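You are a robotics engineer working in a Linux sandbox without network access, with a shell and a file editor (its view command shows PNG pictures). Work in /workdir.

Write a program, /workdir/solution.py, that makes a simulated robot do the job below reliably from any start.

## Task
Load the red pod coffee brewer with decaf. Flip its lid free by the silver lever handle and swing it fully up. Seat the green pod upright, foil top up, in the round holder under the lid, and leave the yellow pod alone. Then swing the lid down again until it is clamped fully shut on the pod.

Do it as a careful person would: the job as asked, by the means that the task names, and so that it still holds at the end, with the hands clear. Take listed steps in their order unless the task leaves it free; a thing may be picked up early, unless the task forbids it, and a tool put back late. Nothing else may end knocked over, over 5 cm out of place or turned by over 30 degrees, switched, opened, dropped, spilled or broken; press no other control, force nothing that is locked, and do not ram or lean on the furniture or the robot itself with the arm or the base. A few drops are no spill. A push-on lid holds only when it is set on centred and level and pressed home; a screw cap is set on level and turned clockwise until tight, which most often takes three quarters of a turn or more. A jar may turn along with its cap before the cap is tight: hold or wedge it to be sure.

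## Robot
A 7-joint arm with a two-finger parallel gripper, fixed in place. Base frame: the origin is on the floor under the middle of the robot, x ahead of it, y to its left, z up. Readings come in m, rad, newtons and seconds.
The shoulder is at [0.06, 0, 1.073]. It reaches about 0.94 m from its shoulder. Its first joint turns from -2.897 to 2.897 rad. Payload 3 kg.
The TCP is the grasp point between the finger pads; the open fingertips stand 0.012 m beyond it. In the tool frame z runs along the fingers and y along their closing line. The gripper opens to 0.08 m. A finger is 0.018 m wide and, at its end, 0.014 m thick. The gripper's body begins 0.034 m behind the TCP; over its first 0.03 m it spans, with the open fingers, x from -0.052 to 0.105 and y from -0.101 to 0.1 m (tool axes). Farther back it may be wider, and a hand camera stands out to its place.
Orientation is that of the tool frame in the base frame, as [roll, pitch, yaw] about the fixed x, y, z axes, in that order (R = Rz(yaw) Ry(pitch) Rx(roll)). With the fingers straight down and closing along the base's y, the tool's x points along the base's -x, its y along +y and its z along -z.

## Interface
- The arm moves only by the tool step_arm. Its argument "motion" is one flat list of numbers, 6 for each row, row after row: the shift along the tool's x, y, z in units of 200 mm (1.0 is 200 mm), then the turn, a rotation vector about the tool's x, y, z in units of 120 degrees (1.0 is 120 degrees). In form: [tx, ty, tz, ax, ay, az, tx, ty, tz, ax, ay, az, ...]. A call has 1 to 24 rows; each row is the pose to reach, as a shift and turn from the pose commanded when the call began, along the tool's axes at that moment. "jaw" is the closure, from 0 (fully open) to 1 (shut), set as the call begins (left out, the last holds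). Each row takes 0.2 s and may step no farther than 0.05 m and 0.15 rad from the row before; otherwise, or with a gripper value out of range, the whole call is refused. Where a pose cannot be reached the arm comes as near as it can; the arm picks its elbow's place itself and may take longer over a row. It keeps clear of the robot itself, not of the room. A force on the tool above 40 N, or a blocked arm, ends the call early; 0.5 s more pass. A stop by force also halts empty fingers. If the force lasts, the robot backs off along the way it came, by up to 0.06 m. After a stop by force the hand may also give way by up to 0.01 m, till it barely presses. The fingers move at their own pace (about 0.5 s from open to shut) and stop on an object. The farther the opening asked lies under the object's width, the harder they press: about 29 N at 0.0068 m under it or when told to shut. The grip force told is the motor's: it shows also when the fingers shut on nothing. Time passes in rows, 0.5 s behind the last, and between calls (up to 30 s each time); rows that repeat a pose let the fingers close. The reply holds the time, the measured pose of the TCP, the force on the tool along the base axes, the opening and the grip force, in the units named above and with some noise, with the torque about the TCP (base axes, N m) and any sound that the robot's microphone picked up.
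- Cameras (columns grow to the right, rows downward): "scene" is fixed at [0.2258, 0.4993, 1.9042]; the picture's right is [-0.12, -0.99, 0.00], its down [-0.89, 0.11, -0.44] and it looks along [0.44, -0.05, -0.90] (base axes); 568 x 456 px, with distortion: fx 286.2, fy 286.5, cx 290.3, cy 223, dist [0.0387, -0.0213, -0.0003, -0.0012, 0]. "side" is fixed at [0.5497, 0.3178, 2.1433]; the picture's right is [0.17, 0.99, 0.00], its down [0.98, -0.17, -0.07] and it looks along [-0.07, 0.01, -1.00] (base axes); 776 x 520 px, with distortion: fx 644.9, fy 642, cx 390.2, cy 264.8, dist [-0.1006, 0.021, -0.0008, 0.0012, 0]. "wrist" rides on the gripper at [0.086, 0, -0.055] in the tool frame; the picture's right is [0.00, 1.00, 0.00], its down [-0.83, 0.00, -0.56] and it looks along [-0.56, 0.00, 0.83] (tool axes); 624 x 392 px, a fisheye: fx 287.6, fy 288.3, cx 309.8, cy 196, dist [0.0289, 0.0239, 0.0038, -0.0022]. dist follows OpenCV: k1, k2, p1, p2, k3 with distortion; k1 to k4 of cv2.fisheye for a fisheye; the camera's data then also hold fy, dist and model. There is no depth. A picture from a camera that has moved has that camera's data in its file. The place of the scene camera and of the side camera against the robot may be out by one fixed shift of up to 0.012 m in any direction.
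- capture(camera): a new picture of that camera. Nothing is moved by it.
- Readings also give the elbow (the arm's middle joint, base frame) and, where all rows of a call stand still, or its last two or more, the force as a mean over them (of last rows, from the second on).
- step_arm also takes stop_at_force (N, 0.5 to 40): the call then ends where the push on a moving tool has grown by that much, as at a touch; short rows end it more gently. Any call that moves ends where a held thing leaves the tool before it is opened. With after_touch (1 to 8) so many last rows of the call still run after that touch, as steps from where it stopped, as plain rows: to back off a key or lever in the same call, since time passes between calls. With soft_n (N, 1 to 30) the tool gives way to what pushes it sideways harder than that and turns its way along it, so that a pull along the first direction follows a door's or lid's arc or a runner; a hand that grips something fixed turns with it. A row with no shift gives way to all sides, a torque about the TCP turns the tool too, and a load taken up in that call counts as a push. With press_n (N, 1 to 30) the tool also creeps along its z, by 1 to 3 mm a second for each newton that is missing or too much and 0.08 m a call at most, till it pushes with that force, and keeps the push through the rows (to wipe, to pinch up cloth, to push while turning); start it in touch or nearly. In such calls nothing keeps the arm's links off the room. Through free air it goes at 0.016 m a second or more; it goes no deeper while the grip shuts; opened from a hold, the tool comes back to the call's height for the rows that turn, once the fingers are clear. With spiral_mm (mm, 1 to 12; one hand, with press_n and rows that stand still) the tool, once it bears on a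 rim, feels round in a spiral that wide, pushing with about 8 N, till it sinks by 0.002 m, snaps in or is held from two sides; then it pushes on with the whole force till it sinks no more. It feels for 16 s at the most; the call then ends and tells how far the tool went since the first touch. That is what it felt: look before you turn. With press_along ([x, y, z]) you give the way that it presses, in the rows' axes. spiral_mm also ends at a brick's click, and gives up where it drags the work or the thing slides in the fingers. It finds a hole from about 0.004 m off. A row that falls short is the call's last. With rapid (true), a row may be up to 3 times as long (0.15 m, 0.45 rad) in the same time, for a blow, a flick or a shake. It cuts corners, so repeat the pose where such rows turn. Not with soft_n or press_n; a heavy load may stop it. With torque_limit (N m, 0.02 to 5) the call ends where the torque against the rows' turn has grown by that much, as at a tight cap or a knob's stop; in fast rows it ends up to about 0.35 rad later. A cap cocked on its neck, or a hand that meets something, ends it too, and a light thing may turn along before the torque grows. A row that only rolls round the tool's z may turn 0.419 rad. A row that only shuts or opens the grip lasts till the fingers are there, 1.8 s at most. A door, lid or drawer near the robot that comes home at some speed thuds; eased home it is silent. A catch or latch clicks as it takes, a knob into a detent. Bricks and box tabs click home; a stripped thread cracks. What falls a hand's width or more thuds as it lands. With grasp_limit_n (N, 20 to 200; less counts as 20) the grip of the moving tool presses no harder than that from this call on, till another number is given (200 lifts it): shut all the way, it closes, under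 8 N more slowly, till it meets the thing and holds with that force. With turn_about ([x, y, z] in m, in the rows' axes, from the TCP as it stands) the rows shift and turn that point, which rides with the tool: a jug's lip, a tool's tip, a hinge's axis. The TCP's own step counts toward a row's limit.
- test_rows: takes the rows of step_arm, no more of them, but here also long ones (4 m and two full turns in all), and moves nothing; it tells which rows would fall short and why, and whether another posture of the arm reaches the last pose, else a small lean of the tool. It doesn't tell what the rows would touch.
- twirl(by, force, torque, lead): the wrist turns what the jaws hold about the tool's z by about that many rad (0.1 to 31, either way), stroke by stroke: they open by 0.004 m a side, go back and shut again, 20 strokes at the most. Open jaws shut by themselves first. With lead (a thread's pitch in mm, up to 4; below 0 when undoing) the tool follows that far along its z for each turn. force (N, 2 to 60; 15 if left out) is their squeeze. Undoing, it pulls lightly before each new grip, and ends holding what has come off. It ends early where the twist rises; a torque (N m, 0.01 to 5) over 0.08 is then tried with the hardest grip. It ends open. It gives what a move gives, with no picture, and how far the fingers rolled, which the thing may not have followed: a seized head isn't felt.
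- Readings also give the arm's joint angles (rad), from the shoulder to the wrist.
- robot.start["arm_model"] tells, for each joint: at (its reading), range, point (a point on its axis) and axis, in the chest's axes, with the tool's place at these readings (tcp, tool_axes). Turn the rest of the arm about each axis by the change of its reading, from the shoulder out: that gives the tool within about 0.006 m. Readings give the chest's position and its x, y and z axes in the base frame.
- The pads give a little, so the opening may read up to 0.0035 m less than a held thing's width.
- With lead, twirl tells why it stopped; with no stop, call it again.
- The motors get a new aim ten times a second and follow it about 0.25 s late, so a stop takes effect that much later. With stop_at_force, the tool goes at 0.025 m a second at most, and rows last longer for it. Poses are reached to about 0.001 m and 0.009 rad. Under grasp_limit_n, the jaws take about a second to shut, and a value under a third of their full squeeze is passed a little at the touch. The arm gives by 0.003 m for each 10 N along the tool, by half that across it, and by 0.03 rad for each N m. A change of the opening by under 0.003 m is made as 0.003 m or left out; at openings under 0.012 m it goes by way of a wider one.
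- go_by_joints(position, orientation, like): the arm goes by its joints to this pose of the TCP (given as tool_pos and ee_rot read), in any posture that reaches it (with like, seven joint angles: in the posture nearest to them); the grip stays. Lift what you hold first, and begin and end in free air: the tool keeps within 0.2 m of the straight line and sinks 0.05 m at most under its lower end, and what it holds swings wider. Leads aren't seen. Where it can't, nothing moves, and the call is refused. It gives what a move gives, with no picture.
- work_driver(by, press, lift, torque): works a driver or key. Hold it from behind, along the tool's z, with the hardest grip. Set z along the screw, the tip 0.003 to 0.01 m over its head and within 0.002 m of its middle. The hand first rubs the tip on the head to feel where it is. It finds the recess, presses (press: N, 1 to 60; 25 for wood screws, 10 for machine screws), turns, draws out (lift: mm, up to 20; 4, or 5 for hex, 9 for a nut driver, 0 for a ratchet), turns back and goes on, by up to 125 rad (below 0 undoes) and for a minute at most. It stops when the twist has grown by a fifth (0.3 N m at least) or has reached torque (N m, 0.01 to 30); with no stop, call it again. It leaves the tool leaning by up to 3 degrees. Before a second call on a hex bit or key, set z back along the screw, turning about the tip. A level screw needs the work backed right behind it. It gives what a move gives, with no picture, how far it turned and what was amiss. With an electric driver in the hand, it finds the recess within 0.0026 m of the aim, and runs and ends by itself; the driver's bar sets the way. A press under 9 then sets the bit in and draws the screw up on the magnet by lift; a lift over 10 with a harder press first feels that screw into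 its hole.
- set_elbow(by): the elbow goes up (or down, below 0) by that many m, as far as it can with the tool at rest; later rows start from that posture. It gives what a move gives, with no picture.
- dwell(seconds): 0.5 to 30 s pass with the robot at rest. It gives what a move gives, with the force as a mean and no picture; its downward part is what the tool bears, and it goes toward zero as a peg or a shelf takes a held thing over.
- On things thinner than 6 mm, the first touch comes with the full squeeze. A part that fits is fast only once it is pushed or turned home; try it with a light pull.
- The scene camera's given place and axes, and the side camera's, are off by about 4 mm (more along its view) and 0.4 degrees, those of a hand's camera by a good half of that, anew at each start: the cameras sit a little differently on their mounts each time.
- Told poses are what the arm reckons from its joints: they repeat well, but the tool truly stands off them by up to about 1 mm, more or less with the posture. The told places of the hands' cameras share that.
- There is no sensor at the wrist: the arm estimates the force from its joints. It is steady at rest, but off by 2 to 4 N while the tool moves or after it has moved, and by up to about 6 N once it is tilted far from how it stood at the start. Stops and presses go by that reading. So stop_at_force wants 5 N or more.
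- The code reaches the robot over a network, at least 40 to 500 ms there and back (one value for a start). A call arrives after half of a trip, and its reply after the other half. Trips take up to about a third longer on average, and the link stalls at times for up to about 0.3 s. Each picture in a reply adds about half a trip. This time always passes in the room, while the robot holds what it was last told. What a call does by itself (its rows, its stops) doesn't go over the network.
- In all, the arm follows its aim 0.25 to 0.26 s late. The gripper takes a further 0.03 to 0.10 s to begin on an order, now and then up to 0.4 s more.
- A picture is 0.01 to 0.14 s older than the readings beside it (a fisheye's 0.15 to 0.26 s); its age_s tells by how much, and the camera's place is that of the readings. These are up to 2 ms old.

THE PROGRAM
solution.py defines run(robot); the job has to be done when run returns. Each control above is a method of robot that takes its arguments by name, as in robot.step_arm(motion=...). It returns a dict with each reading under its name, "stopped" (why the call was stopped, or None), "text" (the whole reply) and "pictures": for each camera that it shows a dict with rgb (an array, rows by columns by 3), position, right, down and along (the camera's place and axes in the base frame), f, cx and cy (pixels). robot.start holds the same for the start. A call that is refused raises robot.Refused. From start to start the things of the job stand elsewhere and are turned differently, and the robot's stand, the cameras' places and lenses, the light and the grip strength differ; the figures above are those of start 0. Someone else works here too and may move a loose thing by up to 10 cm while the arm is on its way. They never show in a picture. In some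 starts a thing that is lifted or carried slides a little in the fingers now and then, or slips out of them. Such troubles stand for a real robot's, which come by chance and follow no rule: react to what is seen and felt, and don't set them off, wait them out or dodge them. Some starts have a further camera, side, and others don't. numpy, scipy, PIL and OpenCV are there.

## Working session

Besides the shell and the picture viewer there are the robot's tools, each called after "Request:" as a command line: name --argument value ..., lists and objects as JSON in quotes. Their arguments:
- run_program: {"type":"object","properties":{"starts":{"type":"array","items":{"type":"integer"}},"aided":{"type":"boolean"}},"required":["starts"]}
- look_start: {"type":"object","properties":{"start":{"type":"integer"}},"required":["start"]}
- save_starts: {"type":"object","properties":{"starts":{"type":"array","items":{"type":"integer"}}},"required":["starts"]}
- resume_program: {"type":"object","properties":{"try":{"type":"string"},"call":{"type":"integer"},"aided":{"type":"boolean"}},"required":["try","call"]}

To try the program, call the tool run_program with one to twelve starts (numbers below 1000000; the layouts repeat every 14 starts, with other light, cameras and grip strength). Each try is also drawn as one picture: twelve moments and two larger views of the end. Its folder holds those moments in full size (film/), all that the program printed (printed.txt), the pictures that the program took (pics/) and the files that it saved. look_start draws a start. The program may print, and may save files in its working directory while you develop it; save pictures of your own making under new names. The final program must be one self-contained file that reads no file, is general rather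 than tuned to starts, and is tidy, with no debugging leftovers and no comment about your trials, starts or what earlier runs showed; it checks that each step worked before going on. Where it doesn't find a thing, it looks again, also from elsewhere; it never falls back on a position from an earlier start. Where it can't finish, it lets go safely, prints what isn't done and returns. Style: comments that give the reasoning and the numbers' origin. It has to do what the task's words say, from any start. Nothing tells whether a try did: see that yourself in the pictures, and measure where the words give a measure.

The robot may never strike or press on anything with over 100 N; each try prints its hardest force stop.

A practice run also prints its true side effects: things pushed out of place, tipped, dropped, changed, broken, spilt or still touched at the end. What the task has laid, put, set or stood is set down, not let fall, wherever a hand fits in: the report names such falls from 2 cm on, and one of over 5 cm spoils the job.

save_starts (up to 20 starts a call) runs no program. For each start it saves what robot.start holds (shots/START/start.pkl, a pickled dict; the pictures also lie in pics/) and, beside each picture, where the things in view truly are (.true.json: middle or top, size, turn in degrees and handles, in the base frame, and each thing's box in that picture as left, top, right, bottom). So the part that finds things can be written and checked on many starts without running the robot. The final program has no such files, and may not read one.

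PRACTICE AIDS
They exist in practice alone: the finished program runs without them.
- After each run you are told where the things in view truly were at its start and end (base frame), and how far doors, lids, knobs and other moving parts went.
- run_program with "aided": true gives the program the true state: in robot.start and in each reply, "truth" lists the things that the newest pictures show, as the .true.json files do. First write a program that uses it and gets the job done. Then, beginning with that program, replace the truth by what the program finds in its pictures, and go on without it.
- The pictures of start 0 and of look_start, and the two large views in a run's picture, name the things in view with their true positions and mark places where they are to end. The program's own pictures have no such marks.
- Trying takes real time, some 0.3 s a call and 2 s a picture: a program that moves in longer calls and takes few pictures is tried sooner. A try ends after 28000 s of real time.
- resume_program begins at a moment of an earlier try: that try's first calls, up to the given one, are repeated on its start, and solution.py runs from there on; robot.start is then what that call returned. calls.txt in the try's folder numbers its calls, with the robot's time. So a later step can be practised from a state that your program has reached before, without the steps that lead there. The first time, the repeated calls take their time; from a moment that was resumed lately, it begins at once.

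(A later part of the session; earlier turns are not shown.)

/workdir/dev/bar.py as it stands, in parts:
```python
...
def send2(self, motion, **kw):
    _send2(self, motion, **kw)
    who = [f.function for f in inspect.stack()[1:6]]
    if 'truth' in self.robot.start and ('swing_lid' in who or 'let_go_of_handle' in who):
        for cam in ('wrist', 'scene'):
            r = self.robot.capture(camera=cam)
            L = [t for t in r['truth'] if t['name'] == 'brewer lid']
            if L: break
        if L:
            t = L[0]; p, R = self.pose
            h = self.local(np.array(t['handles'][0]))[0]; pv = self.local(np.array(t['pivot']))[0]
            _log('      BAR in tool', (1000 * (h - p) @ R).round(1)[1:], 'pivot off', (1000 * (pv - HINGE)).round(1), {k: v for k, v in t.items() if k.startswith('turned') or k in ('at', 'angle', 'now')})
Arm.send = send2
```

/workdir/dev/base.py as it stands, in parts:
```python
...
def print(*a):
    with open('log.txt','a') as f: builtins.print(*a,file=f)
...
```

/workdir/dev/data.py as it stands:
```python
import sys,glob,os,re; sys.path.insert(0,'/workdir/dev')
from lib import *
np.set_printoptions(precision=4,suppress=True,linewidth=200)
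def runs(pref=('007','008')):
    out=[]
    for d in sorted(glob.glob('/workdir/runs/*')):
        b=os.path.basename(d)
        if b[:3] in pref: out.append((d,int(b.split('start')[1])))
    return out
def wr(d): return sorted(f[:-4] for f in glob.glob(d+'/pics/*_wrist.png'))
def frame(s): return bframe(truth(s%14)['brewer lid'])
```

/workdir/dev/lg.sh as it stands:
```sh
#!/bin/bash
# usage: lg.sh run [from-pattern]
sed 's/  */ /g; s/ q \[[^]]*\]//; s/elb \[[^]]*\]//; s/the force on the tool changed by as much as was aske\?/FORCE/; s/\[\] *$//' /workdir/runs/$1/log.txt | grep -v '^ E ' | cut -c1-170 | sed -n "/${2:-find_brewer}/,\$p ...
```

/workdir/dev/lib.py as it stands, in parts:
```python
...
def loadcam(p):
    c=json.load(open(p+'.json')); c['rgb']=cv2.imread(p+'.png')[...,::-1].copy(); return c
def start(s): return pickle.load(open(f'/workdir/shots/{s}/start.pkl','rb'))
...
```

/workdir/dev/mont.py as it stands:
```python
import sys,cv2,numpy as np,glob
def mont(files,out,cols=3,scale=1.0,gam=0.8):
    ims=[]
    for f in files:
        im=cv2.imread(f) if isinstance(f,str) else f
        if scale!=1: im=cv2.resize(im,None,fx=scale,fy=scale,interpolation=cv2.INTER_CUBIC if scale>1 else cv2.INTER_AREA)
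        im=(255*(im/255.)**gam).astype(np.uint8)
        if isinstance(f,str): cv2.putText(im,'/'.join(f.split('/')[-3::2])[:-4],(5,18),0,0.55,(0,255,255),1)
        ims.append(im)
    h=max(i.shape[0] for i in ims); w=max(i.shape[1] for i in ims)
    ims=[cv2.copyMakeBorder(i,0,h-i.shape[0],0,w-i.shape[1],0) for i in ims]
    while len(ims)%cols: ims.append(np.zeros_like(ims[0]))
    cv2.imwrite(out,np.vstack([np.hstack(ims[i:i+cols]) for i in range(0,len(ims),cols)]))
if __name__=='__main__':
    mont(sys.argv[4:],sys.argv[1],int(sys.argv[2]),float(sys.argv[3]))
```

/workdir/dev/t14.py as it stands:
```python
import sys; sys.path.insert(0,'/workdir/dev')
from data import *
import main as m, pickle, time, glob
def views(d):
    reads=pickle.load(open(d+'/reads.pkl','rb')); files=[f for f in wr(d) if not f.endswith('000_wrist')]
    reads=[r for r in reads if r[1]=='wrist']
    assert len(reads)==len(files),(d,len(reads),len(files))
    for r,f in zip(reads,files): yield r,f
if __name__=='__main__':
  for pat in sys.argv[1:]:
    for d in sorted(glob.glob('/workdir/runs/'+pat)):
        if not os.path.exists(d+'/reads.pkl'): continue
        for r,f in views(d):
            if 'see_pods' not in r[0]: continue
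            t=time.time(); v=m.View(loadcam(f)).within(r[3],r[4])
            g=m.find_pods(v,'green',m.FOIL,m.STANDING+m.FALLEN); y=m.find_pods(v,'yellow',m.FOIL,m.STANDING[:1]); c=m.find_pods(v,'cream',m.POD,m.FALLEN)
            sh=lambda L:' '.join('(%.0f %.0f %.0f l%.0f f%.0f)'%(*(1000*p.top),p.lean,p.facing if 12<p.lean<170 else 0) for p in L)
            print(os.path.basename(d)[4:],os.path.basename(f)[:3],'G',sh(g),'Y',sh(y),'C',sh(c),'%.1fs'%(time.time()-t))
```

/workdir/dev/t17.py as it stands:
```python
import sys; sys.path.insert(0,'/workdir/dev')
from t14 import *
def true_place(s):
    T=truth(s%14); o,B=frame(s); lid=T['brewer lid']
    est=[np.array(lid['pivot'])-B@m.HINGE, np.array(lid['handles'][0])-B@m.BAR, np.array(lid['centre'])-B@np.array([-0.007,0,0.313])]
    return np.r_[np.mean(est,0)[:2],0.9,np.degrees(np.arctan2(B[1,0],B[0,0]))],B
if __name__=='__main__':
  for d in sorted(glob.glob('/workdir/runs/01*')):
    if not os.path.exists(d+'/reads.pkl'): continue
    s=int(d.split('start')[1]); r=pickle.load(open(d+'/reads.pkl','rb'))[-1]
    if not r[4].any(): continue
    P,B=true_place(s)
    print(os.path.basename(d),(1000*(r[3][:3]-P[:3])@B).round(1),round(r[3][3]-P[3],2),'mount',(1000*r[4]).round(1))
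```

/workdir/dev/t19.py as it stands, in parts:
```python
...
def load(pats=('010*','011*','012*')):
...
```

Request:
run_program --starts '[12,11,1,7]' --aided true

```text
start 12: the program ran to its end; ended at 142 s after 73 calls; force stops 0; side effects: none; picture: runs/015_start12/film.png
truly, at the start (base frame, m): brewer lid middle [0.625, 0.378, 1.213], turned to -0.0 degrees (shut 0.0, open 95.0); decaf pod middle [0.419, 0.421, 0.92], turned -42.0 degrees; brewer pod holder top [0.63, 0.383, 1.179], turned -45.0 degrees; back window lock middle [0.631, -0.001, 1.573], turned to 0.0 degrees (shut 0.0, open 100.0); back window middle [0.638, 0.005, 1.315], slid to 0.0 (shut 0.0, open 0.36)
truly, at the end (base frame, m): brewer lid middle [0.625, 0.378, 1.213], turned to -0.0 degrees (shut 0.0, open 95.0); decaf pod middle [0.631, 0.384, 1.201], turned -43.0 degrees; brewer pod holder top [0.63, 0.383, 1.179], turned -45.0 degrees; back window middle [0.638, 0.005, 1.315], slid to 0.0 (shut 0.0, open 0.36); small cup button middle [0.702, 0.497, 1.214], slid to -0.0 (shut 0.0, open 0.004); large cup button middle [0.745, 0.455, 1.214], slid to -0.0 (shut 0.0, open 0.004); back window lock middle [0.631, -0.001, 1.573], turned to 0.0 degrees (shut 0.0, open 100.0); pod coffee brewer middle [0.696, 0.448, 1.055], turned -45.0 degrees
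truly, parts that move: brewer lid turns from 0 (shut) to 95 (open) degrees: -0 at the start, -0 to 95 on the way, -0 at the end; back window lock turns from 0 (shut) to 100 (open) degrees: 0 at the start, 0 to 0 on the way, 0 at the end; back window slides from 0 (shut) to 360 (open) mm: 0 at the start, 0 to 0 on the way, 0 at the end; small cup button slides from 0 (shut) to 4 (open) mm: -0 at the start, -0 to -0 on the way, -0 at the end; large cup button slides from 0 (shut) to 4 (open) mm: -0 at the start, -0 to -0 on the way, -0 at the end
The lid is up, at 94.9 degrees.
The pod is seated, 0.4 mm off centre.
The lid is shut, at 0.4 degrees.
The brewer is loaded with the decaf pod and shut.

start 11: the program ran to its end; ended at 148 s after 86 calls; force stops 0; side effects: none; picture: runs/015_start11/film.png
truly, at the start (base frame, m): brewer lid middle [0.661, 0.413, 1.213], turned to -0.0 degrees (shut 0.0, open 95.0); decaf pod middle [0.434, 0.472, 0.92], turned -84.0 degrees
truly, at the end (base frame, m): brewer lid middle [0.661, 0.413, 1.213], turned to -0.0 degrees (shut 0.0, open 95.0); decaf pod middle [0.667, 0.417, 1.201], turned 141.0 degrees; back window middle [0.674, 0.04, 1.315], slid to 0.0 (shut 0.0, open 0.36); back window lock middle [0.666, 0.034, 1.573], turned to 0.0 degrees (shut 0.0, open 100.0); large cup button middle [0.78, 0.49, 1.214], slid to -0.0 (shut 0.0, open 0.004); small cup button middle [0.738, 0.532, 1.214], slid to -0.0 (shut 0.0, open 0.004); pod coffee brewer middle [0.731, 0.484, 1.055], turned -45.0 degrees
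truly, parts that move: brewer lid turns from 0 (shut) to 95 (open) degrees: -0 at the start, -0 to 95 on the way, -0 at the end; back window slides from 0 (shut) to 360 (open) mm: 0 at the start, 0 to 0 on the way, 0 at the end; back window lock turns from 0 (shut) to 100 (open) degrees: 0 at the start, 0 to 0 on the way, 0 at the end; small cup button slides from 0 (shut) to 4 (open) mm: -0 at the start, -0 to -0 on the way, -0 at the end; large cup button slides from 0 (shut) to 4 (open) mm: -0 at the start, -0 to -0 on the way, -0 at the end
The lid is up, at 92.1 degrees.
The pod is not as it was seen before.
The pod is not as it was seen before.
The pod is seated, 2.0 mm off centre.
The lid is shut, at -0.2 degrees.
The brewer is loaded with the decaf pod and shut.

start 1: the program ran to its end; ended at 86 s after 59 calls; force stops 0; side effects: none; picture: runs/015_start1/film.png
truly, at the start (base frame, m): brewer lid middle [0.696, 0.378, 1.213], turned to -0.0 degrees (shut 0.0, open 95.0); decaf pod middle [0.383, 0.288, 0.92], turned 47.0 degrees
truly, at the end (base frame, m): brewer lid middle [0.747, 0.429, 1.307], turned to 93.7 degrees (shut 0.0, open 95.0); decaf pod middle [0.383, 0.288, 0.92], turned 47.0 degrees; brewer pod holder top [0.701, 0.383, 1.179], turned -45.0 degrees; back window middle [0.709, 0.005, 1.315], slid to 0.0 (shut 0.0, open 0.36); back window lock middle [0.702, -0.001, 1.573], turned to 0.0 degrees (shut 0.0, open 100.0); small cup button middle [0.773, 0.497, 1.214], slid to -0.0 (shut 0.0, open 0.004); large cup button middle [0.815, 0.455, 1.214], slid to -0.0 (shut 0.0, open 0.004); pod coffee brewer middle [0.766, 0.448, 1.055], turned -45.0 degrees
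truly, parts that move: brewer lid turns from 0 (shut) to 95 (open) degrees: -0 at the start, -0 to 95 on the way, 93.7 at the end; back window slides from 0 (shut) to 360 (open) mm: 0 at the start, 0 to 0 on the way, 0 at the end; back window lock turns from 0 (shut) to 100 (open) degrees: 0 at the start, 0 to 0 on the way, 0 at the end; small cup button slides from 0 (shut) to 4 (open) mm: -0 at the start, -0 to -0 on the way, -0 at the end; large cup button slides from 0 (shut) to 4 (open) mm: -0 at the start, -0 to -0 on the way, -0 at the end
Not done: raising the lid, seating the green pod, shutting the lid (the lid did not go fully up).

start 7: the program ran to its end; ended at 124 s after 73 calls; force stops 0; side effects: none; picture: runs/015_start7/film.png
truly, at the start (base frame, m): brewer lid middle [0.696, 0.166, 1.213], turned to -0.0 degrees (shut 0.0, open 95.0); decaf pod middle [0.462, 0.127, 0.92], turned 136.0 degrees; brewer pod holder top [0.701, 0.17, 1.179], turned -45.0 degrees
truly, at the end (base frame, m): brewer lid middle [0.696, 0.166, 1.213], turned to -0.0 degrees (shut 0.0, open 95.0); decaf pod middle [0.702, 0.171, 1.201], turned 121.0 degrees; brewer pod holder top [0.701, 0.17, 1.179], turned -45.0 degrees; large cup button middle [0.815, 0.243, 1.214], slid to -0.0 (shut 0.0, open 0.004); small cup button middle [0.773, 0.285, 1.214], slid to -0.0 (shut 0.0, open 0.004); back window middle [0.709, -0.207, 1.315], slid to 0.0 (shut 0.0, open 0.36); pod coffee brewer middle [0.766, 0.236, 1.055], turned -45.0 degrees
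truly, parts that move: brewer lid turns from 0 (shut) to 95 (open) degrees: -0 at the start, -0 to 95 on the way, -0 at the end; small cup button slides from 0 (shut) to 4 (open) mm: -0 at the start, -0 to -0 on the way, -0 at the end; back window slides from 0 (shut) to 360 (open) mm: 0 at the start, 0 to 0 on the way, 0 at the end; large cup button slides from 0 (shut) to 4 (open) mm: -0 at the start, -0 to -0 on the way, -0 at the end; corner drawer slides from 0 (shut) to 368 (open) mm: 0 at the start, 0 to 0 on the way, 0 at the end
The lid is up, at 95.0 degrees.
The pod is seated, 0.9 mm off centre.
The lid is shut, at 0.0 degrees.
The brewer is loaded with the decaf pod and shut.
```

```bash
cd /workdir; dev/lg.sh 015_start1 swing_lid | cut -c1-150 | head -70; echo; for s in 12 11 7; do echo == $s; grep BAR runs/015_start$s/log.txt | sed 's/  */ /g; s/pivot off//'; done
```

```text
send2/swing_lid t=21.7 p [-0.1193 -0.0002 0.3346] F [1.3 1.2 0.3] w 0.0242  
 BAR in tool [-0. 48.8] pivot off [-0.4 0.1 0. ] {'now': -0.0}
send2/swing_lid t=24.9 p [-0.0863 -0.0005 0.3027] F [0.6 1.1 0.5] w 0.0242  
 BAR in tool [-0.8 3. ] pivot off [-0.4 0.1 0. ] {'now': -0.0}
send2/grip t=27.6 p [-0.0869 -0.0005 0.3029] F [-1. 1.1 0.6] w 0.0115  
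 BAR in tool [-0.6 3.5] pivot off [-0.4 0.1 0. ] {'now': 0.2}
send2/swing_lid t=36.3 p [-0.0209 -0.0006 0.4598] F [-1. -0.7 0.5] w 0.0115  
 BAR in tool [0.7 4.3] pivot off [-0.4 0.1 0. ] {'now': 64.8}
send2/swing_lid t=40.7 p [ 0.0472 -0.0001 0.486 ] F [-0.4 -1.8 -0.9] w 0.0118  
 BAR in tool [1.3 4.4] pivot off [-0.4 0.1 0. ] {'now': 91.5}
send2/swing_lid t=42.9 p [ 0.0569 -0.0001 0.4872] F [ 0.9 -2.3 -1. ] w 0.0118  stopped in row 6: FORCE 
 BAR in tool [0.8 4. ] pivot off [-0.4 0.1 0. ] {'now': 95.0}
send2/grip t=45.0 p [0.0568 0.0005 0.4881] F [2.2 0.9 0.1] w 0.0238  
 BAR in tool [0. 4.5] pivot off [-0.4 0.1 0. ] {'now': 95.0}
send2/let_go_of_handle t=46.6 p [0.0502 0.0013 0.4925] F [ 1.5 1.2 -0.5] w 0.0238  
 BAR in tool [-0.8 12.4] pivot off [-0.4 0.1 0. ] {'now': 95.0}
send2/let_go_of_handle t=48.7 p [ 0.0123 -0.0001 0.5112] F [2.2 0.9 0.8] w 0.0358  
 BAR in tool [-1.8 52.6] pivot off [-0.4 0.1 0. ] {'now': 93.7}
send2/lid_angle t=51.3 p [-0.187 0.0009 0.5004] F [-0.5 0.4 0.2] w 0.0358  
 FIT lid_angle red [86. 0. 0. 0.] -> [81.323 0. -0. -0.0002] [0.27]
send2/swing_lid t=54.0 p [-0.0186 -0.0005 0.5034] F [1. 1.4 0.1] w 0.0238  
 BAR in tool [23.5 75.2] pivot off [-0.4 0.1 0. ] {'now': 93.7}
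send2/swing_lid t=57.3 p [0.0217 0.0005 0.4809] F [2.3 0.5 0.5] w 0.0238  
 BAR in tool [22.1 29. ] pivot off [-0.4 0.1 0. ] {'now': 93.7}
send2/grip t=60.0 p [0.0217 0.0004 0.4809] F [2.5 0.5 0.6] w 0.0005  
 BAR in tool [22.2 29.1] pivot off [-0.4 0.1 0. ] {'now': 93.7}
send2/grip t=62.0 p [0.0217 0.0004 0.4809] F [2.4 0.6 0.6] w 0.0245  
 BAR in tool [22.2 29.1] pivot off [-0.4 0.1 0. ] {'now': 93.7}
send2/let_go_of_handle t=63.7 p [0.0142 0.0006 0.4854] F [2. 1.1 0.1] w 0.0245  
 BAR in tool [22.1 37.8] pivot off [-0.4 0.1 0. ] {'now': 93.7}
send2/let_go_of_handle t=65.7 p [-0.0213 0. 0.5065] F [ 1.4 1.1 -0.7] w 0.0365  
 BAR in tool [22.2 79.1] pivot off [-0.4 0.1 0. ] {'now': 93.7}
send2/lid_angle t=68.4 p [-0.1864 0.0002 0.4988] F [ 0.2 1.6 -0.6] w 0.0365  
 FIT lid_angle red [86. 0. 0. 0.] -> [81.3726 0. -0. -0.0003] [0.31]
send2/swing_lid t=71.1 p [-0.0186 0.0006 0.5041] F [0.8 1.4 1.3] w 0.0235  
 BAR in tool [22.6 75.7] pivot off [-0.4 0.2 0. ] {'now': 93.7}
send2/swing_lid t=74.4 p [0.0214 0.0001 0.4796] F [0.8 0.5 0.4] w 0.0235  
 BAR in tool [23.3 28.8] pivot off [-0.4 0.2 0. ] {'now': 93.7}
send2/grip t=77.0 p [ 0.0213 -0. 0.4798] F [0.8 0.6 0.2] w 0.0  
 BAR in tool [23.2 28.9] pivot off [-0.4 0.2 0. ] {'now': 93.7}
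send2/grip t=79.1 p [ 0.0213 -0. 0.4797] F [0.9 0.5 0.2] w 0.024  
 BAR in tool [23.2 28.9] pivot off [-0.4 0.2 0. ] {'now': 93.7}
send2/let_go_of_handle t=80.8 p [ 0.0147 -0.0002 0.4842] F [1.4 1.4 0.4] w 0.024  
 BAR in tool [22.8 36.9] pivot off [-0.4 0.2 0. ] {'now': 93.7}
send2/let_go_of_handle t=82.8 p [-0.0221 -0.0001 0.5051] F [ 3.9 1.1 -0.2] w 0.036  
 BAR in tool [23.5 79.2] pivot off [-0.4 0.2 0. ] {'now': 93.7}
send2/lid_angle t=85.5 p [-0.1869 0.0002 0.5005] F [1.1 1.1 0.7] w 0.036  
 FIT lid_angle red [86. 0. 0. 0.] -> [81.6267 0. -0. -0.0002] [0.27]

== 12
 BAR in tool [-0. 50.2]  [-0.4 1.1 -0.2] {'now': -0.0}
 BAR in tool [-0.4 3.5]  [-0.4 1.1 -0.2] {'now': -0.0}
 BAR in tool [-0.3 3.6]  [-0.4 1.1 -0.2] {'now': -0.0}
 BAR in tool [0.4 5.2]  [-0.4 1.1 -0.2] {'now': 64.7}
 BAR in tool [0. 5.]  [-0.4 1.1 -0.2] {'now': 91.1}
 BAR in tool [0.6 4.6]  [-0.4 1.1 -0.2] {'now': 95.0}
 BAR in tool [0.6 4.6]  [-0.4 1.1 -0.2] {'now': 95.0}
 BAR in tool [ 0.7 12.1]  [-0.4 1.1 -0.2] {'now': 95.0}
 BAR in tool [-0.2 54.4]  [-0.4 1.1 -0.2] {'now': 94.7}
 BAR in tool [ 3. 53.5]  [-0.8 1. -0.2] {'now': 94.7}
 BAR in tool [2.2 7.3]  [-0.8 1. -0.2] {'now': 94.7}
 BAR in tool [0.2 7.2]  [-0.8 1. -0.2] {'now': 93.9}
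 BAR in tool [-0.3 2.4]  [-0.8 1. -0.2] {'now': 28.5}
 BAR in tool [-0.7 3.7]  [-0.8 1. -0.2] {'now': 5.2}
 BAR in tool [-0.2 3.5]  [-0.8 1. -0.2] {'now': -0.0}
 BAR in tool [-0.3 3.6]  [-0.8 1. -0.2] {'now': -0.0}
 BAR in tool [4.1 5.6]  [-0.8 1. -0.2] {'now': -0.0}
 BAR in tool [-0.4 53.4]  [-0.8 1. -0.2] {'now': -0.0}
== 11
 BAR in tool [ 1. 51.5]  [ 0.9 -0.9 -0.4] {'now': -0.0}
 BAR in tool [0.3 5.2]  [ 0.9 -0.9 -0.4] {'now': -0.0}
 BAR in tool [-1.3 4.7]  [ 0.9 -0.9 -0.4] {'now': -0.0}
 BAR in tool [-0.4 7. ]  [ 0.9 -0.9 -0.4] {'now': 64.4}
 BAR in tool [-0.3 4.7]  [ 0.9 -0.9 -0.4] {'now': 91.0}
 BAR in tool [0.3 4.1]  [ 0.9 -0.9 -0.4] {'now': 95.0}
 BAR in tool [-0. 3.6]  [ 0.9 -0.9 -0.4] {'now': 94.9}
 BAR in tool [-1.3 8.9]  [ 0.9 -0.9 -0.4] {'now': 93.9}
 BAR in tool [-4.3 48.6]  [ 0.9 -0.9 -0.4] {'now': 92.5}
 BAR in tool [ 0.1 51. ]  [ 0.6 -0.7 -0.4] {'now': 92.5}
 BAR in tool [1.4 6.5]  [ 0.6 -0.7 -0.4] {'now': 92.7}
 BAR in tool [0.3 5.5]  [ 0.6 -0.7 -0.4] {'now': 92.2}
 BAR in tool [-0. 4.1]  [ 0.6 -0.7 -0.4] {'now': 28.1}
 BAR in tool [-1.1 5.4]  [ 0.6 -0.7 -0.4] {'now': 4.4}
 BAR in tool [-1.2 5.8]  [ 0.6 -0.7 -0.4] {'now': -0.0}
 BAR in tool [-1.2 5.8]  [ 0.6 -0.7 -0.4] {'now': -0.0}
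 BAR in tool [-1.5 13.5]  [ 0.6 -0.7 -0.4] {'now': -0.0}
 BAR in tool [-0.7 55.4]  [ 0.6 -0.7 -0.4] {'now': -0.0}
== 7
 BAR in tool [ 0.2 49.1]  [-0.6 0.2 0.4] {'now': -0.0}
 BAR in tool [-0.7 3.3]  [-0.6 0.2 0.4] {'now': -0.0}
 BAR in tool [0. 3.3]  [-0.6 0.2 0.4] {'now': 0.0}
 BAR in tool [0.9 3.9]  [-0.6 0.2 0.4] {'now': 64.9}
 BAR in tool [0.8 4.2]  [-0.6 0.2 0.4] {'now': 91.9}
 BAR in tool [1. 4.2]  [-0.6 0.2 0.4] {'now': 94.9}
 BAR in tool [0.4 3.8]  [-0.6 0.2 0.4] {'now': 94.9}
 BAR in tool [ 1.3 12.1]  [-0.6 0.2 0.4] {'now': 94.9}
 BAR in tool [-0.7 53.3]  [-0.6 0.2 0.4] {'now': 94.7}
 BAR in tool [ 4.1 53.9]  [-0.2 0.9 0.4] {'now': 94.7}
 BAR in tool [3.3 8.4]  [-0.2 0.9 0.4] {'now': 95.0}
 BAR in tool [0.7 4.1]  [-0.2 0.9 0.4] {'now': 93.6}
 BAR in tool [0. 3.4]  [-0.2 0.9 0.4] {'now': 28.8}
 BAR in tool [0.3 3.6]  [-0.2 0.9 0.4] {'now': 4.7}
 BAR in tool [0.1 3.6]  [-0.2 0.9 0.4] {'now': -0.0}
 BAR in tool [0.1 3.6]  [-0.2 0.9 0.4] {'now': -0.0}
 BAR in tool [ 0.3 11. ]  [-0.2 0.9 0.4] {'now': -0.0}
 BAR in tool [ 0.1 54.5]  [-0.2 0.9 0.4] {'now': -0.0}
```

```bash
cd /workdir; dev/lg.sh 015_start11 measure_holder | grep -v BAR | cut -c1-190 | head -70
```

```text
send2/measure_holder t=49.4 p [-0.0989 0.0004 0.4248] F [-0.4 0.6 -0.1] w 0.0676  
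 FIT measure_holder not red [0. 0.] -> [ 0.0003 -0.0002] [0.62]
send2/search t=51.6 p [-0.2202 0.15 0.3599] F [-0.1 0.6 0. ] w 0.0676  
 FIT find_pods yellow [-0.2359 0.2929 0.041 0. 0. 0. ] -> [-0.2355 0.2934 0.041 -0.0003 0.0001 -0.0037] [1.]
 FIT find_pods green [-0.1259 0.2004 0.041 0. 0. 0. ] -> [-0.1249 0.2009 0.041 0.0004 0.0009 -0.2078] [1.]
 FIT find_pods green [-0.1184 0.2025 0.0235 0. 0. 0. ] -> [-0.1119 0.2046 0.0235 -0.0009 0.0035 0.0128] [0.48]
 PLAN [-0.1249 0.2009 0.035 ] 0 23.319616631742136 room 0.0204
send2/pick_up t=55.9 p [-0.1261 0.2009 0.0997] F [-0.3 -0.1 -0.6] w 0.0676  
 FIT find_pods green [-0.1812 0.2721 0.041 0. 0. 0. ] -> [-0.1788 0.2744 0.0409 0.0006 -0.0031 0.1304] [1.]
 FIT find_pods green [-0.1711 0.288 0.0235 0. 0. 0. ] -> [-0.1733 0.2867 0.0233 0.0145 -0.0089 -0.0284] [0.33]
send2/pick_up t=59.2 p [-0.1706 0.202 0.3606] F [-0.1 0.4 -2.5] w 0.0676  
 PLAN [-0.1788 0.2744 0.0349] 150 23.319616631742136 room 0.0203
send2/pick_up t=64.7 p [-0.1771 0.2688 0.3598] F [ 0.9 0.5 -0.5] w 0.0676  
send2/pick_up t=67.9 p [-0.1786 0.2747 0.0998] F [-0.6 0.4 2.5] w 0.0676  
send2/pick_up t=71.0 p [-0.1808 0.2753 0.3598] F [0.4 0.1 0.4] w 0.0676  
send2/search t=76.3 p [-0.2162 0.1601 0.3601] F [ 1.1 0.1 -0.7] w 0.0676  
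send2/search t=77.7 p [-0.2202 0.15 0.3603] F [1.3 0.1 1.3] w 0.0676  
 FIT find_pods yellow [-0.236 0.2927 0.041 0. 0. 0. ] -> [-0.2357 0.2932 0.041 0.0002 0.0003 0.0275] [1.]
 FIT find_pods green [-0.1796 0.2711 0.041 0. 0. 0. ] -> [-0.179 0.2719 0.041 0.0002 -0.0001 0.1871] [1.]
 PLAN [-0.179 0.2719 0.035 ] 135 23.319616631742136 room 0.0196
send2/pick_up t=83.4 p [-0.1794 0.2721 0.3278] F [ 0.6 -0.3 2.2] w 0.0676  
send2/pick_up t=86.0 p [-0.1781 0.272 0.0999] F [3.2 0.8 1.2] w 0.0676  
 FIT find_pods green [-0.1867 0.2862 0.0235 0. 0. 0. ] -> [-0.1895 0.2897 0.0235 0.0015 0.0013 -0.0353] [0.25]
 FIT find_pods green [-0.1725 0.2701 0.041 0. 0. 0. ] -> [-0.1779 0.2723 0.041 0.0025 0.002 0.0049] [0.66]
send2/pick_up t=89.6 p [-0.1779 0.2721 0.0349] F [1.4 0.6 1.6] w 0.0676  
send2/grip t=92.2 p [-0.1777 0.2718 0.0353] F [0.7 0.1 1. ] w 0.0458  
send2/carry t=93.8 p [-0.1794 0.2724 0.0994] F [ 1.6 -0.5 0.4] w 0.0458  
send2/carry t=94.9 p [-0.1793 0.2725 0.1005] F [ 1.1 -0.6 -0.2] w 0.0458  
send2/carry t=98.1 p [-0.1791 0.2721 0.3593] F [ 0.6 -0.6 1.9] w 0.0458  
send2/carry t=100.4 p [-0.1753 0.1979 0.3636] F [0.4 1.2 0.3] w 0.0458  
send2/carry t=102.8 p [-0.1731 0.1237 0.3676] F [-0.4 0.1 -1.5] w 0.0458  
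send2/carry t=105.2 p [-0.1709 0.0507 0.3702] F [ 0. 2.5 -0.5] w 0.0458  
send2/carry t=107.7 p [ 0.0001 -0.0011 0.3704] F [-0.1 0.1 -1.6] w 0.0458  
 FIT pod_in_hand pale [0. 0. 0. 0.] -> [ 0.0042 0.0004 -0.0021 7.5239] [0.75]
send2/carry t=109.0 p [-0.0003 0.0005 0.3461] F [ 0.6 0.8 -1.3] w 0.0458  
send2/seat t=111.5 p [ 0.0001 -0.0001 0.3168] F [ 0.6 -0.2 0.6] w 0.0458  stopped in row 10: FORCE 
send2/grip t=113.1 p [ 0.0002 -0.0002 0.3168] F [ 0.4 -0.5 -0.2] w 0.0617  
send2/seat t=114.8 p [ 0.0003 -0.0002 0.3702] F [ 1.1 1.7 -1.1] w 0.0617  
send2/seat t=116.6 p [-0.1002 -0.0002 0.4255] F [ 1.1 1.1 -0.1] w 0.0678  
 FIT find_pods green [-0.0027 -0.0011 0.322 0. 0. 0. ] -> [-0.0018 -0.0009 0.3226 -0.0055 -0.0045 -0.0031] [0.98]
 FIT find_pods green [ 0.0216 -0.0013 0.305 0. 0. 0. ] -> [ 0.0158 -0.0016 0.3078 -0.0012 -0.4169 -0.0076] [0.75]
 FIT find_pods green [-0.007 -0.0011 0.325 0. 0. 0. ] -> [-0.0054 -0.0008 0.3251 0.5043 0.281 0.001 ] [0.94]
send2/lid_angle t=120.3 p [-0.1753 -0.0002 0.4996] F [ 0.5 0.5 -1.3] w 0.0678  
 FIT lid_angle red [90. 0. 0. 0.] -> [92.2382 0. -0. -0.0003] [0.38]
send2/swing_lid t=122.6 p [ 0.0121 -0.0001 0.5114] F [-0.8 2.3 -2. ] w 0.0279  
send2/swing_lid t=125.4 p [ 0.05 -0.0006 0.4868] F [-0.9 1.9 -0.3] w 0.0237  
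send2/grip t=127.5 p [ 0.05 -0.0002 0.4872] F [-1. 3.5 0.7] w 0.0118  
send2/swing_lid t=135.6 p [-0.0799 0.0002 0.3803] F [ 0.4 3.9 -1.5] w 0.0116  
send2/swing_lid t=139.2 p [-0.0884 -0. 0.3162] F [ 2.8 3.9 -1. ] w 0.0118  
send2/swing_lid t=141.7 p [-0.0871 0.0002 0.3045] F [ 2.1 2.7 -0.9] w 0.0118  stopped in row 9: FORCE ['heard: click']
send2/grip t=143.3 p [-0.0871 0.0002 0.3045] F [ 1.4 1.6 -1.9] w 0.0238  
send2/let_go_of_handle t=144.6 p [-0.0923 0.0001 0.3102] F [-0.5 2.2 -3.1] w 0.0238  
send2/let_go_of_handle t=146.2 p [-0.1225 0. 0.3392] F [-0.2 0.4 -1.5] w 0.0358  
send2/lid_angle t=148.2 p [-0.1753 0. 0.5001] F [ 0.2 0.4 -0.2] w 0.0358  
 FIT lid_angle red [0. 0. 0. 0.] -> [-0.172 0.0002 -0.0001 -0.125 ] [0.27 0.83 0.81]
```

```bash
cd /workdir; cat > dev/t28.py <<'E'
import sys; sys.path.insert(0,'/workdir/dev')
from t17 import *
def allviews(d):
    """match reads to pictures in order, skipping the extra captures"""
    reads=[r for r in pickle.load(open(d+'/reads.pkl','rb')) if r[1]=='wrist']
    files=sorted(f[:-4] for f in glob.glob(d+'/pics/*_wrist.png')); k=0; out=[]
    cams=[json.load(open(f+'.json')) for f in files]
    for r in reads:
        p=np.array(r[2]['tool_pos']); R=Rot.from_euler('xyz',r[2]['ee_rot']).as_matrix(); e=p+R@[0.086,0,-0.055]
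        dd=[np.linalg.norm(e-c['position']) for c in cams]
        while dd[k]>0.0012: k+=1
        out.append((r,files[k]))
        if k+1<len(files): k+=1
    return out
if __name__=='__main__':
    for r,f in allviews('/workdir/runs/'+sys.argv[1]): print(r[0],f)
E
python dev/t28.py 015_start1; python dev/t28.py 015_start11; grep -n "def views" -A14 dev/t14.py; ls runs/015_start1/pics | head -40 | tr '\n' ' '
```

```text
4:def views(d):
5-    reads=pickle.load(open(d+'/reads.pkl','rb')); files=[f for f in wr(d) if not f.endswith('000_wrist')]
6-    reads=[r for r in reads if r[1]=='wrist']
7-    assert len(reads)==len(files),(d,len(reads),len(files))
8-    for r,f in zip(reads,files): yield r,f
9-if __name__=='__main__':
10-  for pat in sys.argv[1:]:
11-    for d in sorted(glob.glob('/workdir/runs/'+pat)):
12-        if not os.path.exists(d+'/reads.pkl'): continue
13-        for r,f in views(d):
14-            if 'see_pods' not in r[0]: continue
15-            t=time.time(); v=m.View(loadcam(f)).within(r[3],r[4])
16-            g=m.find_pods(v,'green',m.FOIL,m.STANDING+m.FALLEN); y=m.find_pods(v,'yellow',m.FOIL,m.STANDING[:1]); c=m.find_pods(v,'cream',m.POD,m.FALLEN)
17-            sh=lambda L:' '.join('(%.0f %.0f %.0f l%.0f f%.0f)'%(*(1000*p.top),p.lean,p.facing if 12<p.lean<170 else 0) for p in L)
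18-            print(os.path.basename(d)[4:],os.path.basename(f)[:3],'G',sh(g),'Y',sh(y),'C',sh(c),'%.1fs'%(time.time()-t))
000_scene.json 000_scene.png 000_side.json 000_side.png 000_wrist.json 000_wrist.png 003_wrist.json 003_wrist.png 006_wrist.json 006_wrist.png 008_wrist.json 008_wrist.png 011_wrist.json 011_wrist.png 013_wrist.json 013_wrist.png 015_wrist.json 015_wrist.png 018_wrist.json 018_wrist.png 021_wrist.json 021_wrist.png 024_wrist.json 024_wrist.png 026_wrist.json 026_wrist.png 029_wrist.json 029_wrist.png 031_wrist.json 031_wrist.png 033_wrist.json 033_wrist.png 036_wrist.json 036_wrist.png 038_wrist.json 038_wrist.png 041_wrist.json 041_wrist.png 043_wrist.json 043_wrist.png Traceback (most recent call last):
  File "/workdir/dev/t28.py", line 16, in <module>
    for r,f in allviews('/workdir/runs/'+sys.argv[1]): print(r[0],f)
               ~~~~~~~~^^^^^^^^^^^^^^^^^^^^^^^^^^^^^^
  File "/workdir/dev/t28.py", line 11, in allviews
    while dd[k]>0.0012: k+=1
          ~~^^^
IndexError: list index out of range
Traceback (most recent call last):
  File "/workdir/dev/t28.py", line 16, in <module>
    for r,f in allviews('/workdir/runs/'+sys.argv[1]): print(r[0],f)
               ~~~~~~~~^^^^^^^^^^^^^^^^^^^^^^^^^^^^^^
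  File "/workdir/dev/t28.py", line 11, in allviews
    while dd[k]>0.0012: k+=1
          ~~^^^
IndexError: list index out of range
```

```bash
cd /workdir; sed -i 's/while dd\[k\]>0.0012: k+=1/while dd[k]>min(dd[k:])+0.0003: k+=1/' dev/t28.py; python dev/t28.py 015_start1; python dev/t28.py 015_start11
```

```text
find_brewer/run /workdir/runs/015_start1/pics/003_wrist
measure_brewer/find_brewer /workdir/runs/015_start1/pics/006_wrist
measure_brewer/find_brewer /workdir/runs/015_start1/pics/008_wrist
measure_brewer/find_brewer /workdir/runs/015_start1/pics/011_wrist
measure_brewer/find_brewer /workdir/runs/015_start1/pics/013_wrist
lid_angle/open_lid /workdir/runs/015_start1/pics/038_wrist
lid_angle/open_lid /workdir/runs/015_start1/pics/072_wrist
lid_angle/open_lid /workdir/runs/015_start1/pics/072_wrist
find_brewer/run /workdir/runs/015_start11/pics/003_wrist
measure_brewer/find_brewer /workdir/runs/015_start11/pics/006_wrist
measure_brewer/find_brewer /workdir/runs/015_start11/pics/008_wrist
measure_brewer/find_brewer /workdir/runs/015_start11/pics/011_wrist
measure_brewer/find_brewer /workdir/runs/015_start11/pics/013_wrist
lid_angle/open_lid /workdir/runs/015_start11/pics/037_wrist
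look/measure_holder /workdir/runs/015_start11/pics/039_wrist
look/see_pods /workdir/runs/015_start11/pics/042_wrist
look/see_pods /workdir/runs/015_start11/pics/044_wrist
look/see_pods /workdir/runs/015_start11/pics/050_wrist
look/see_pods /workdir/runs/015_start11/pics/056_wrist
look/see_pods /workdir/runs/015_start11/pics/060_wrist
look/pod_in_hand /workdir/runs/015_start11/pics/074_wrist
look/see_pods /workdir/runs/015_start11/pics/081_wrist
lid_angle/shut_lid /workdir/runs/015_start11/pics/106_wrist
lid_angle/shut_lid /workdir/runs/015_start11/pics/106_wrist
```

```bash
cd /workdir; python dev/mont.py /tmp/m.png 2 1.4 runs/015_start1/pics/038_wrist.png runs/012_start1/pics/$(ls runs/012_start1/pics | grep wrist.png | sed -n 7p) runs/015_start11/pics/050_wrist.png runs/015_start11/pics/060_wrist.png
```

```text
(no output)
```

View /tmp/m.png

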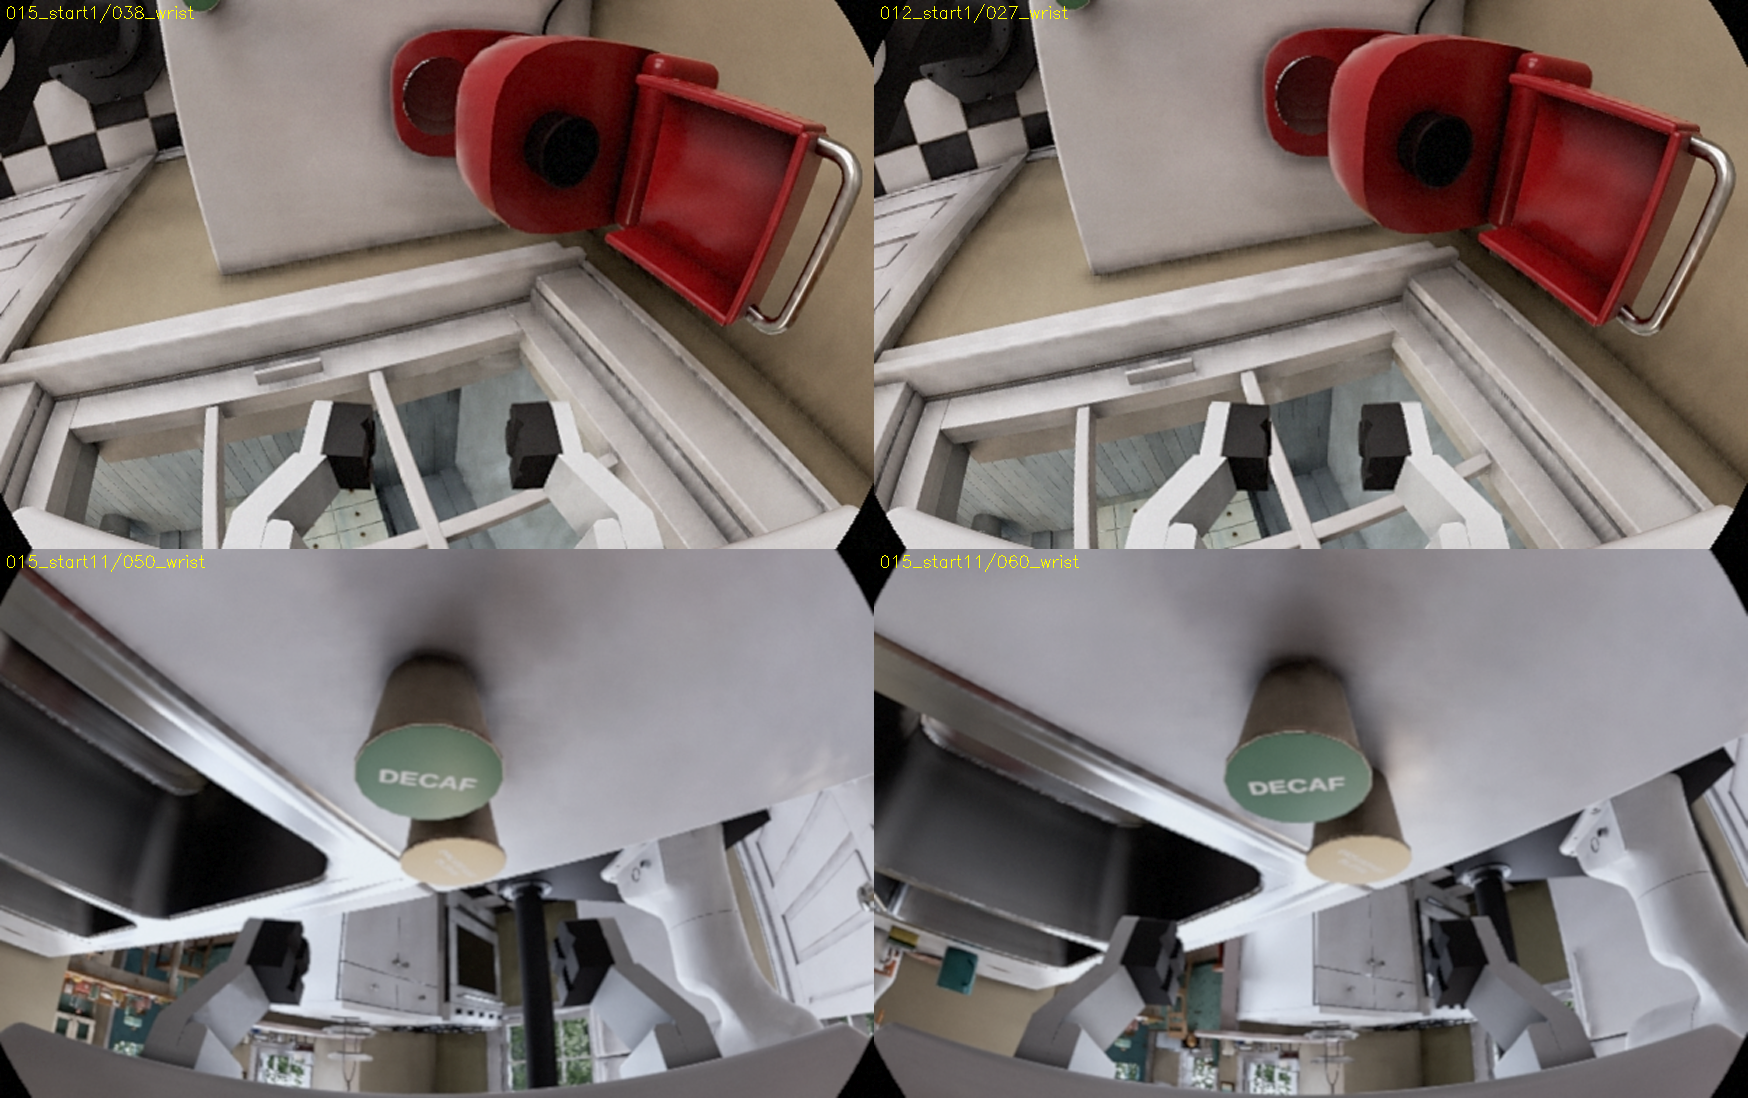

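```bash
cd /workdir; cat > dev/t29.py <<'E'
import sys; sys.path.insert(0,'/workdir/dev')
from t17 import *
def ch(f):
    c=loadcam(f); r,g,b=cv2.split(cv2.GaussianBlur(c['rgb'].astype(np.float32),(0,0),0.8)); return r,g,b,r+g+b+20
np.set_printoptions(precision=2,suppress=True,linewidth=200)
r,g,b,t=ch('/workdir/runs/015_start1/pics/038_wrist')
print('lid'); 
for y in (120,160,200): 
    x=slice(520,600,4); print(((r+b-2*g)/t)[y,x]); print(((r-g)/t)[y,x]); print()
r,g,b,t=ch('/workdir/runs/015_start11/pics/050_wrist')
for x in (280,310,335):
    y=slice(115,205,5); print(((r+b-2*g)/t)[y,x]); print(((g-r)/t)[y,x]); print()
print('yellow',r[222,330],g[222,330],b[222,330], 'counter',r[60,450],g[60,450],b[60,450])
E
python dev/t29.py
```

```text
lid
[ 0.42  0.4   0.39  0.36  0.36  0.35  0.34  0.33  0.3   0.32  0.39  0.48  0.48  0.25  0.14  0.12  0.04 -0.01 -0.01 -0.01]
[0.42 0.39 0.38 0.36 0.35 0.34 0.33 0.33 0.3  0.32 0.39 0.47 0.48 0.3  0.21 0.19 0.13 0.06 0.06 0.06]

[ 0.47  0.48  0.5   0.5   0.54  0.51  0.57  0.54  0.46  0.37  0.17  0.16  0.08 -0.01 -0.01 -0.01 -0.    0.02  0.03  0.  ]
[0.47 0.48 0.5  0.5  0.54 0.51 0.57 0.54 0.46 0.4  0.24 0.23 0.16 0.07 0.06 0.07 0.07 0.08 0.06 0.05]

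[ 0.59  0.65  0.63  0.5   0.46  0.24  0.16  0.13  0.01 -0.01 -0.01 -0.02  0.    0.03  0.    0.09  0.   -0.01 -0.01 -0.01]
[0.59 0.65 0.62 0.5  0.47 0.29 0.23 0.21 0.08 0.07 0.07 0.06 0.07 0.07 0.03 0.2  0.09 0.07 0.07 0.07]

[ 0.    0.01  0.02 -0.06 -0.14 -0.13 -0.12 -0.12 -0.11 -0.02 -0.02 -0.1  -0.1  -0.09 -0.08  0.    0.01  0.01]
[-0.05 -0.06 -0.07  0.02  0.08  0.07  0.07  0.07  0.07  0.01  0.01  0.06  0.06  0.06  0.05  0.01  0.    0.  ]

[ 0.01  0.01 -0.04 -0.14 -0.12 -0.11 -0.11 -0.1  -0.1  -0.06 -0.06 -0.05 -0.07 -0.07 -0.07 -0.06 -0.03  0.  ]
[-0.06 -0.06 -0.01  0.07  0.06  0.06  0.05  0.05  0.05  0.02  0.03  0.02  0.03  0.03  0.03  0.02 -0.05 -0.08]

[ 0.02  0.02  0.02 -0.03 -0.14 -0.13 -0.12 -0.11 -0.1  -0.1  -0.02 -0.04 -0.08 -0.07 -0.06 -0.01  0.01  0.  ]
[-0.05 -0.05 -0.05 -0.01  0.07  0.06  0.05  0.05  0.04  0.04  0.01  0.02  0.03  0.02  0.02 -0.05 -0.06 -0.05]

yellow 187.985 172.68416 149.23401 counter 132.15205 128.58067 135.11317
```

```bash
cd /workdir; cat > dev/t30.py <<'E'
import sys; sys.path.insert(0,'/workdir/dev')
from t17 import *
np.set_printoptions(precision=3,suppress=True,linewidth=200)
for s in range(34):
    try: st=pickle.load(open(f'/workdir/shots/{s}/start.pkl','rb'))
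    except Exception as e: continue
    out=[]
    for cam in ('wrist','scene'):
        r,g,b=cv2.split(cv2.GaussianBlur(st['pictures'][cam]['rgb'].astype(np.float32),(0,0),0.8)); t=r+g+b+20; h=(r+b-2*g)/t
        k=t>np.percentile(t,50)
        out.append(np.percentile(h[k],[5,50,90]))
    print(s,*out)
E
python dev/t30.py; ls shots | wc -l
```

```text
0 [-0.016 -0.     0.007] [-0.018  0.008  0.012]
1 [-0.018  0.009  0.02 ] [-0.019  0.007  0.017]
2 [-0.01   0.004  0.015] [-0.011  0.007  0.022]
3 [-0.017  0.01   0.022] [-0.008  0.018  0.039]
4 [-0.003  0.019  0.034] [-0.015  0.008  0.019]
5 [-0.007  0.013  0.023] [-0.011  0.012  0.021]
6 [-0.014  0.003  0.01 ] [-0.021  0.001  0.009]
7 [-0.025  0.004  0.013] [-0.024 -0.002  0.004]
8 [-0.022  0.004  0.013] [-0.017  0.001  0.007]
9 [-0.019  0.006  0.015] [-0.025  0.     0.006]
10 [-0.029 -0.004  0.005] [-0.008  0.012  0.022]
11 [-0.015  0.011  0.018] [-0.015  0.013  0.019]
12 [-0.006  0.021  0.03 ] [-0.017  0.006  0.015]
13 [-0.022 -0.005  0.006] [-0.013  0.006  0.026]
14 [-0.016  0.005  0.014] [-0.004  0.012  0.021]
15 [-0.018  0.007  0.015] [-0.01   0.018  0.026]
16 [-0.02   0.004  0.012] [-0.019  0.008  0.015]
17 [-0.029 -0.009  0.001] [-0.033 -0.004  0.001]
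18 [-0.027 -0.001  0.009] [-0.007  0.019  0.024]
19 [-0.026  0.001  0.011] [-0.025  0.004  0.01 ]
20 [-0.006  0.017  0.028] [-0.012  0.005  0.013]
21 [-0.013  0.004  0.015] [0.003 0.007 0.013]
22 [-0.007  0.014  0.025] [-0.013  0.005  0.013]
23 [-0.014  0.016  0.025] [-0.016  0.011  0.02 ]
24 [-0.029 -0.002  0.005] [-0.035 -0.002  0.001]
25 [-0.001  0.011  0.027] [-0.017  0.008  0.02 ]
26 [-0.014  0.007  0.019] [0.    0.017 0.027]
27 [-0.02   0.005  0.014] [-0.008  0.016  0.035]
28 [-0.008  0.006  0.014] [-0.004  0.012  0.021]
29 [-0.011  0.008  0.017] [-0.022  0.004  0.011]
30 [-0.012  0.008  0.017] [-0.006  0.017  0.026]
31 [0.003 0.021 0.033] [-0.003  0.01   0.034]
32 [-0.016  0.004  0.015] [-0.019  0.004  0.012]
33 [-0.02   0.005  0.014] [-0.011  0.012  0.022]
34
```

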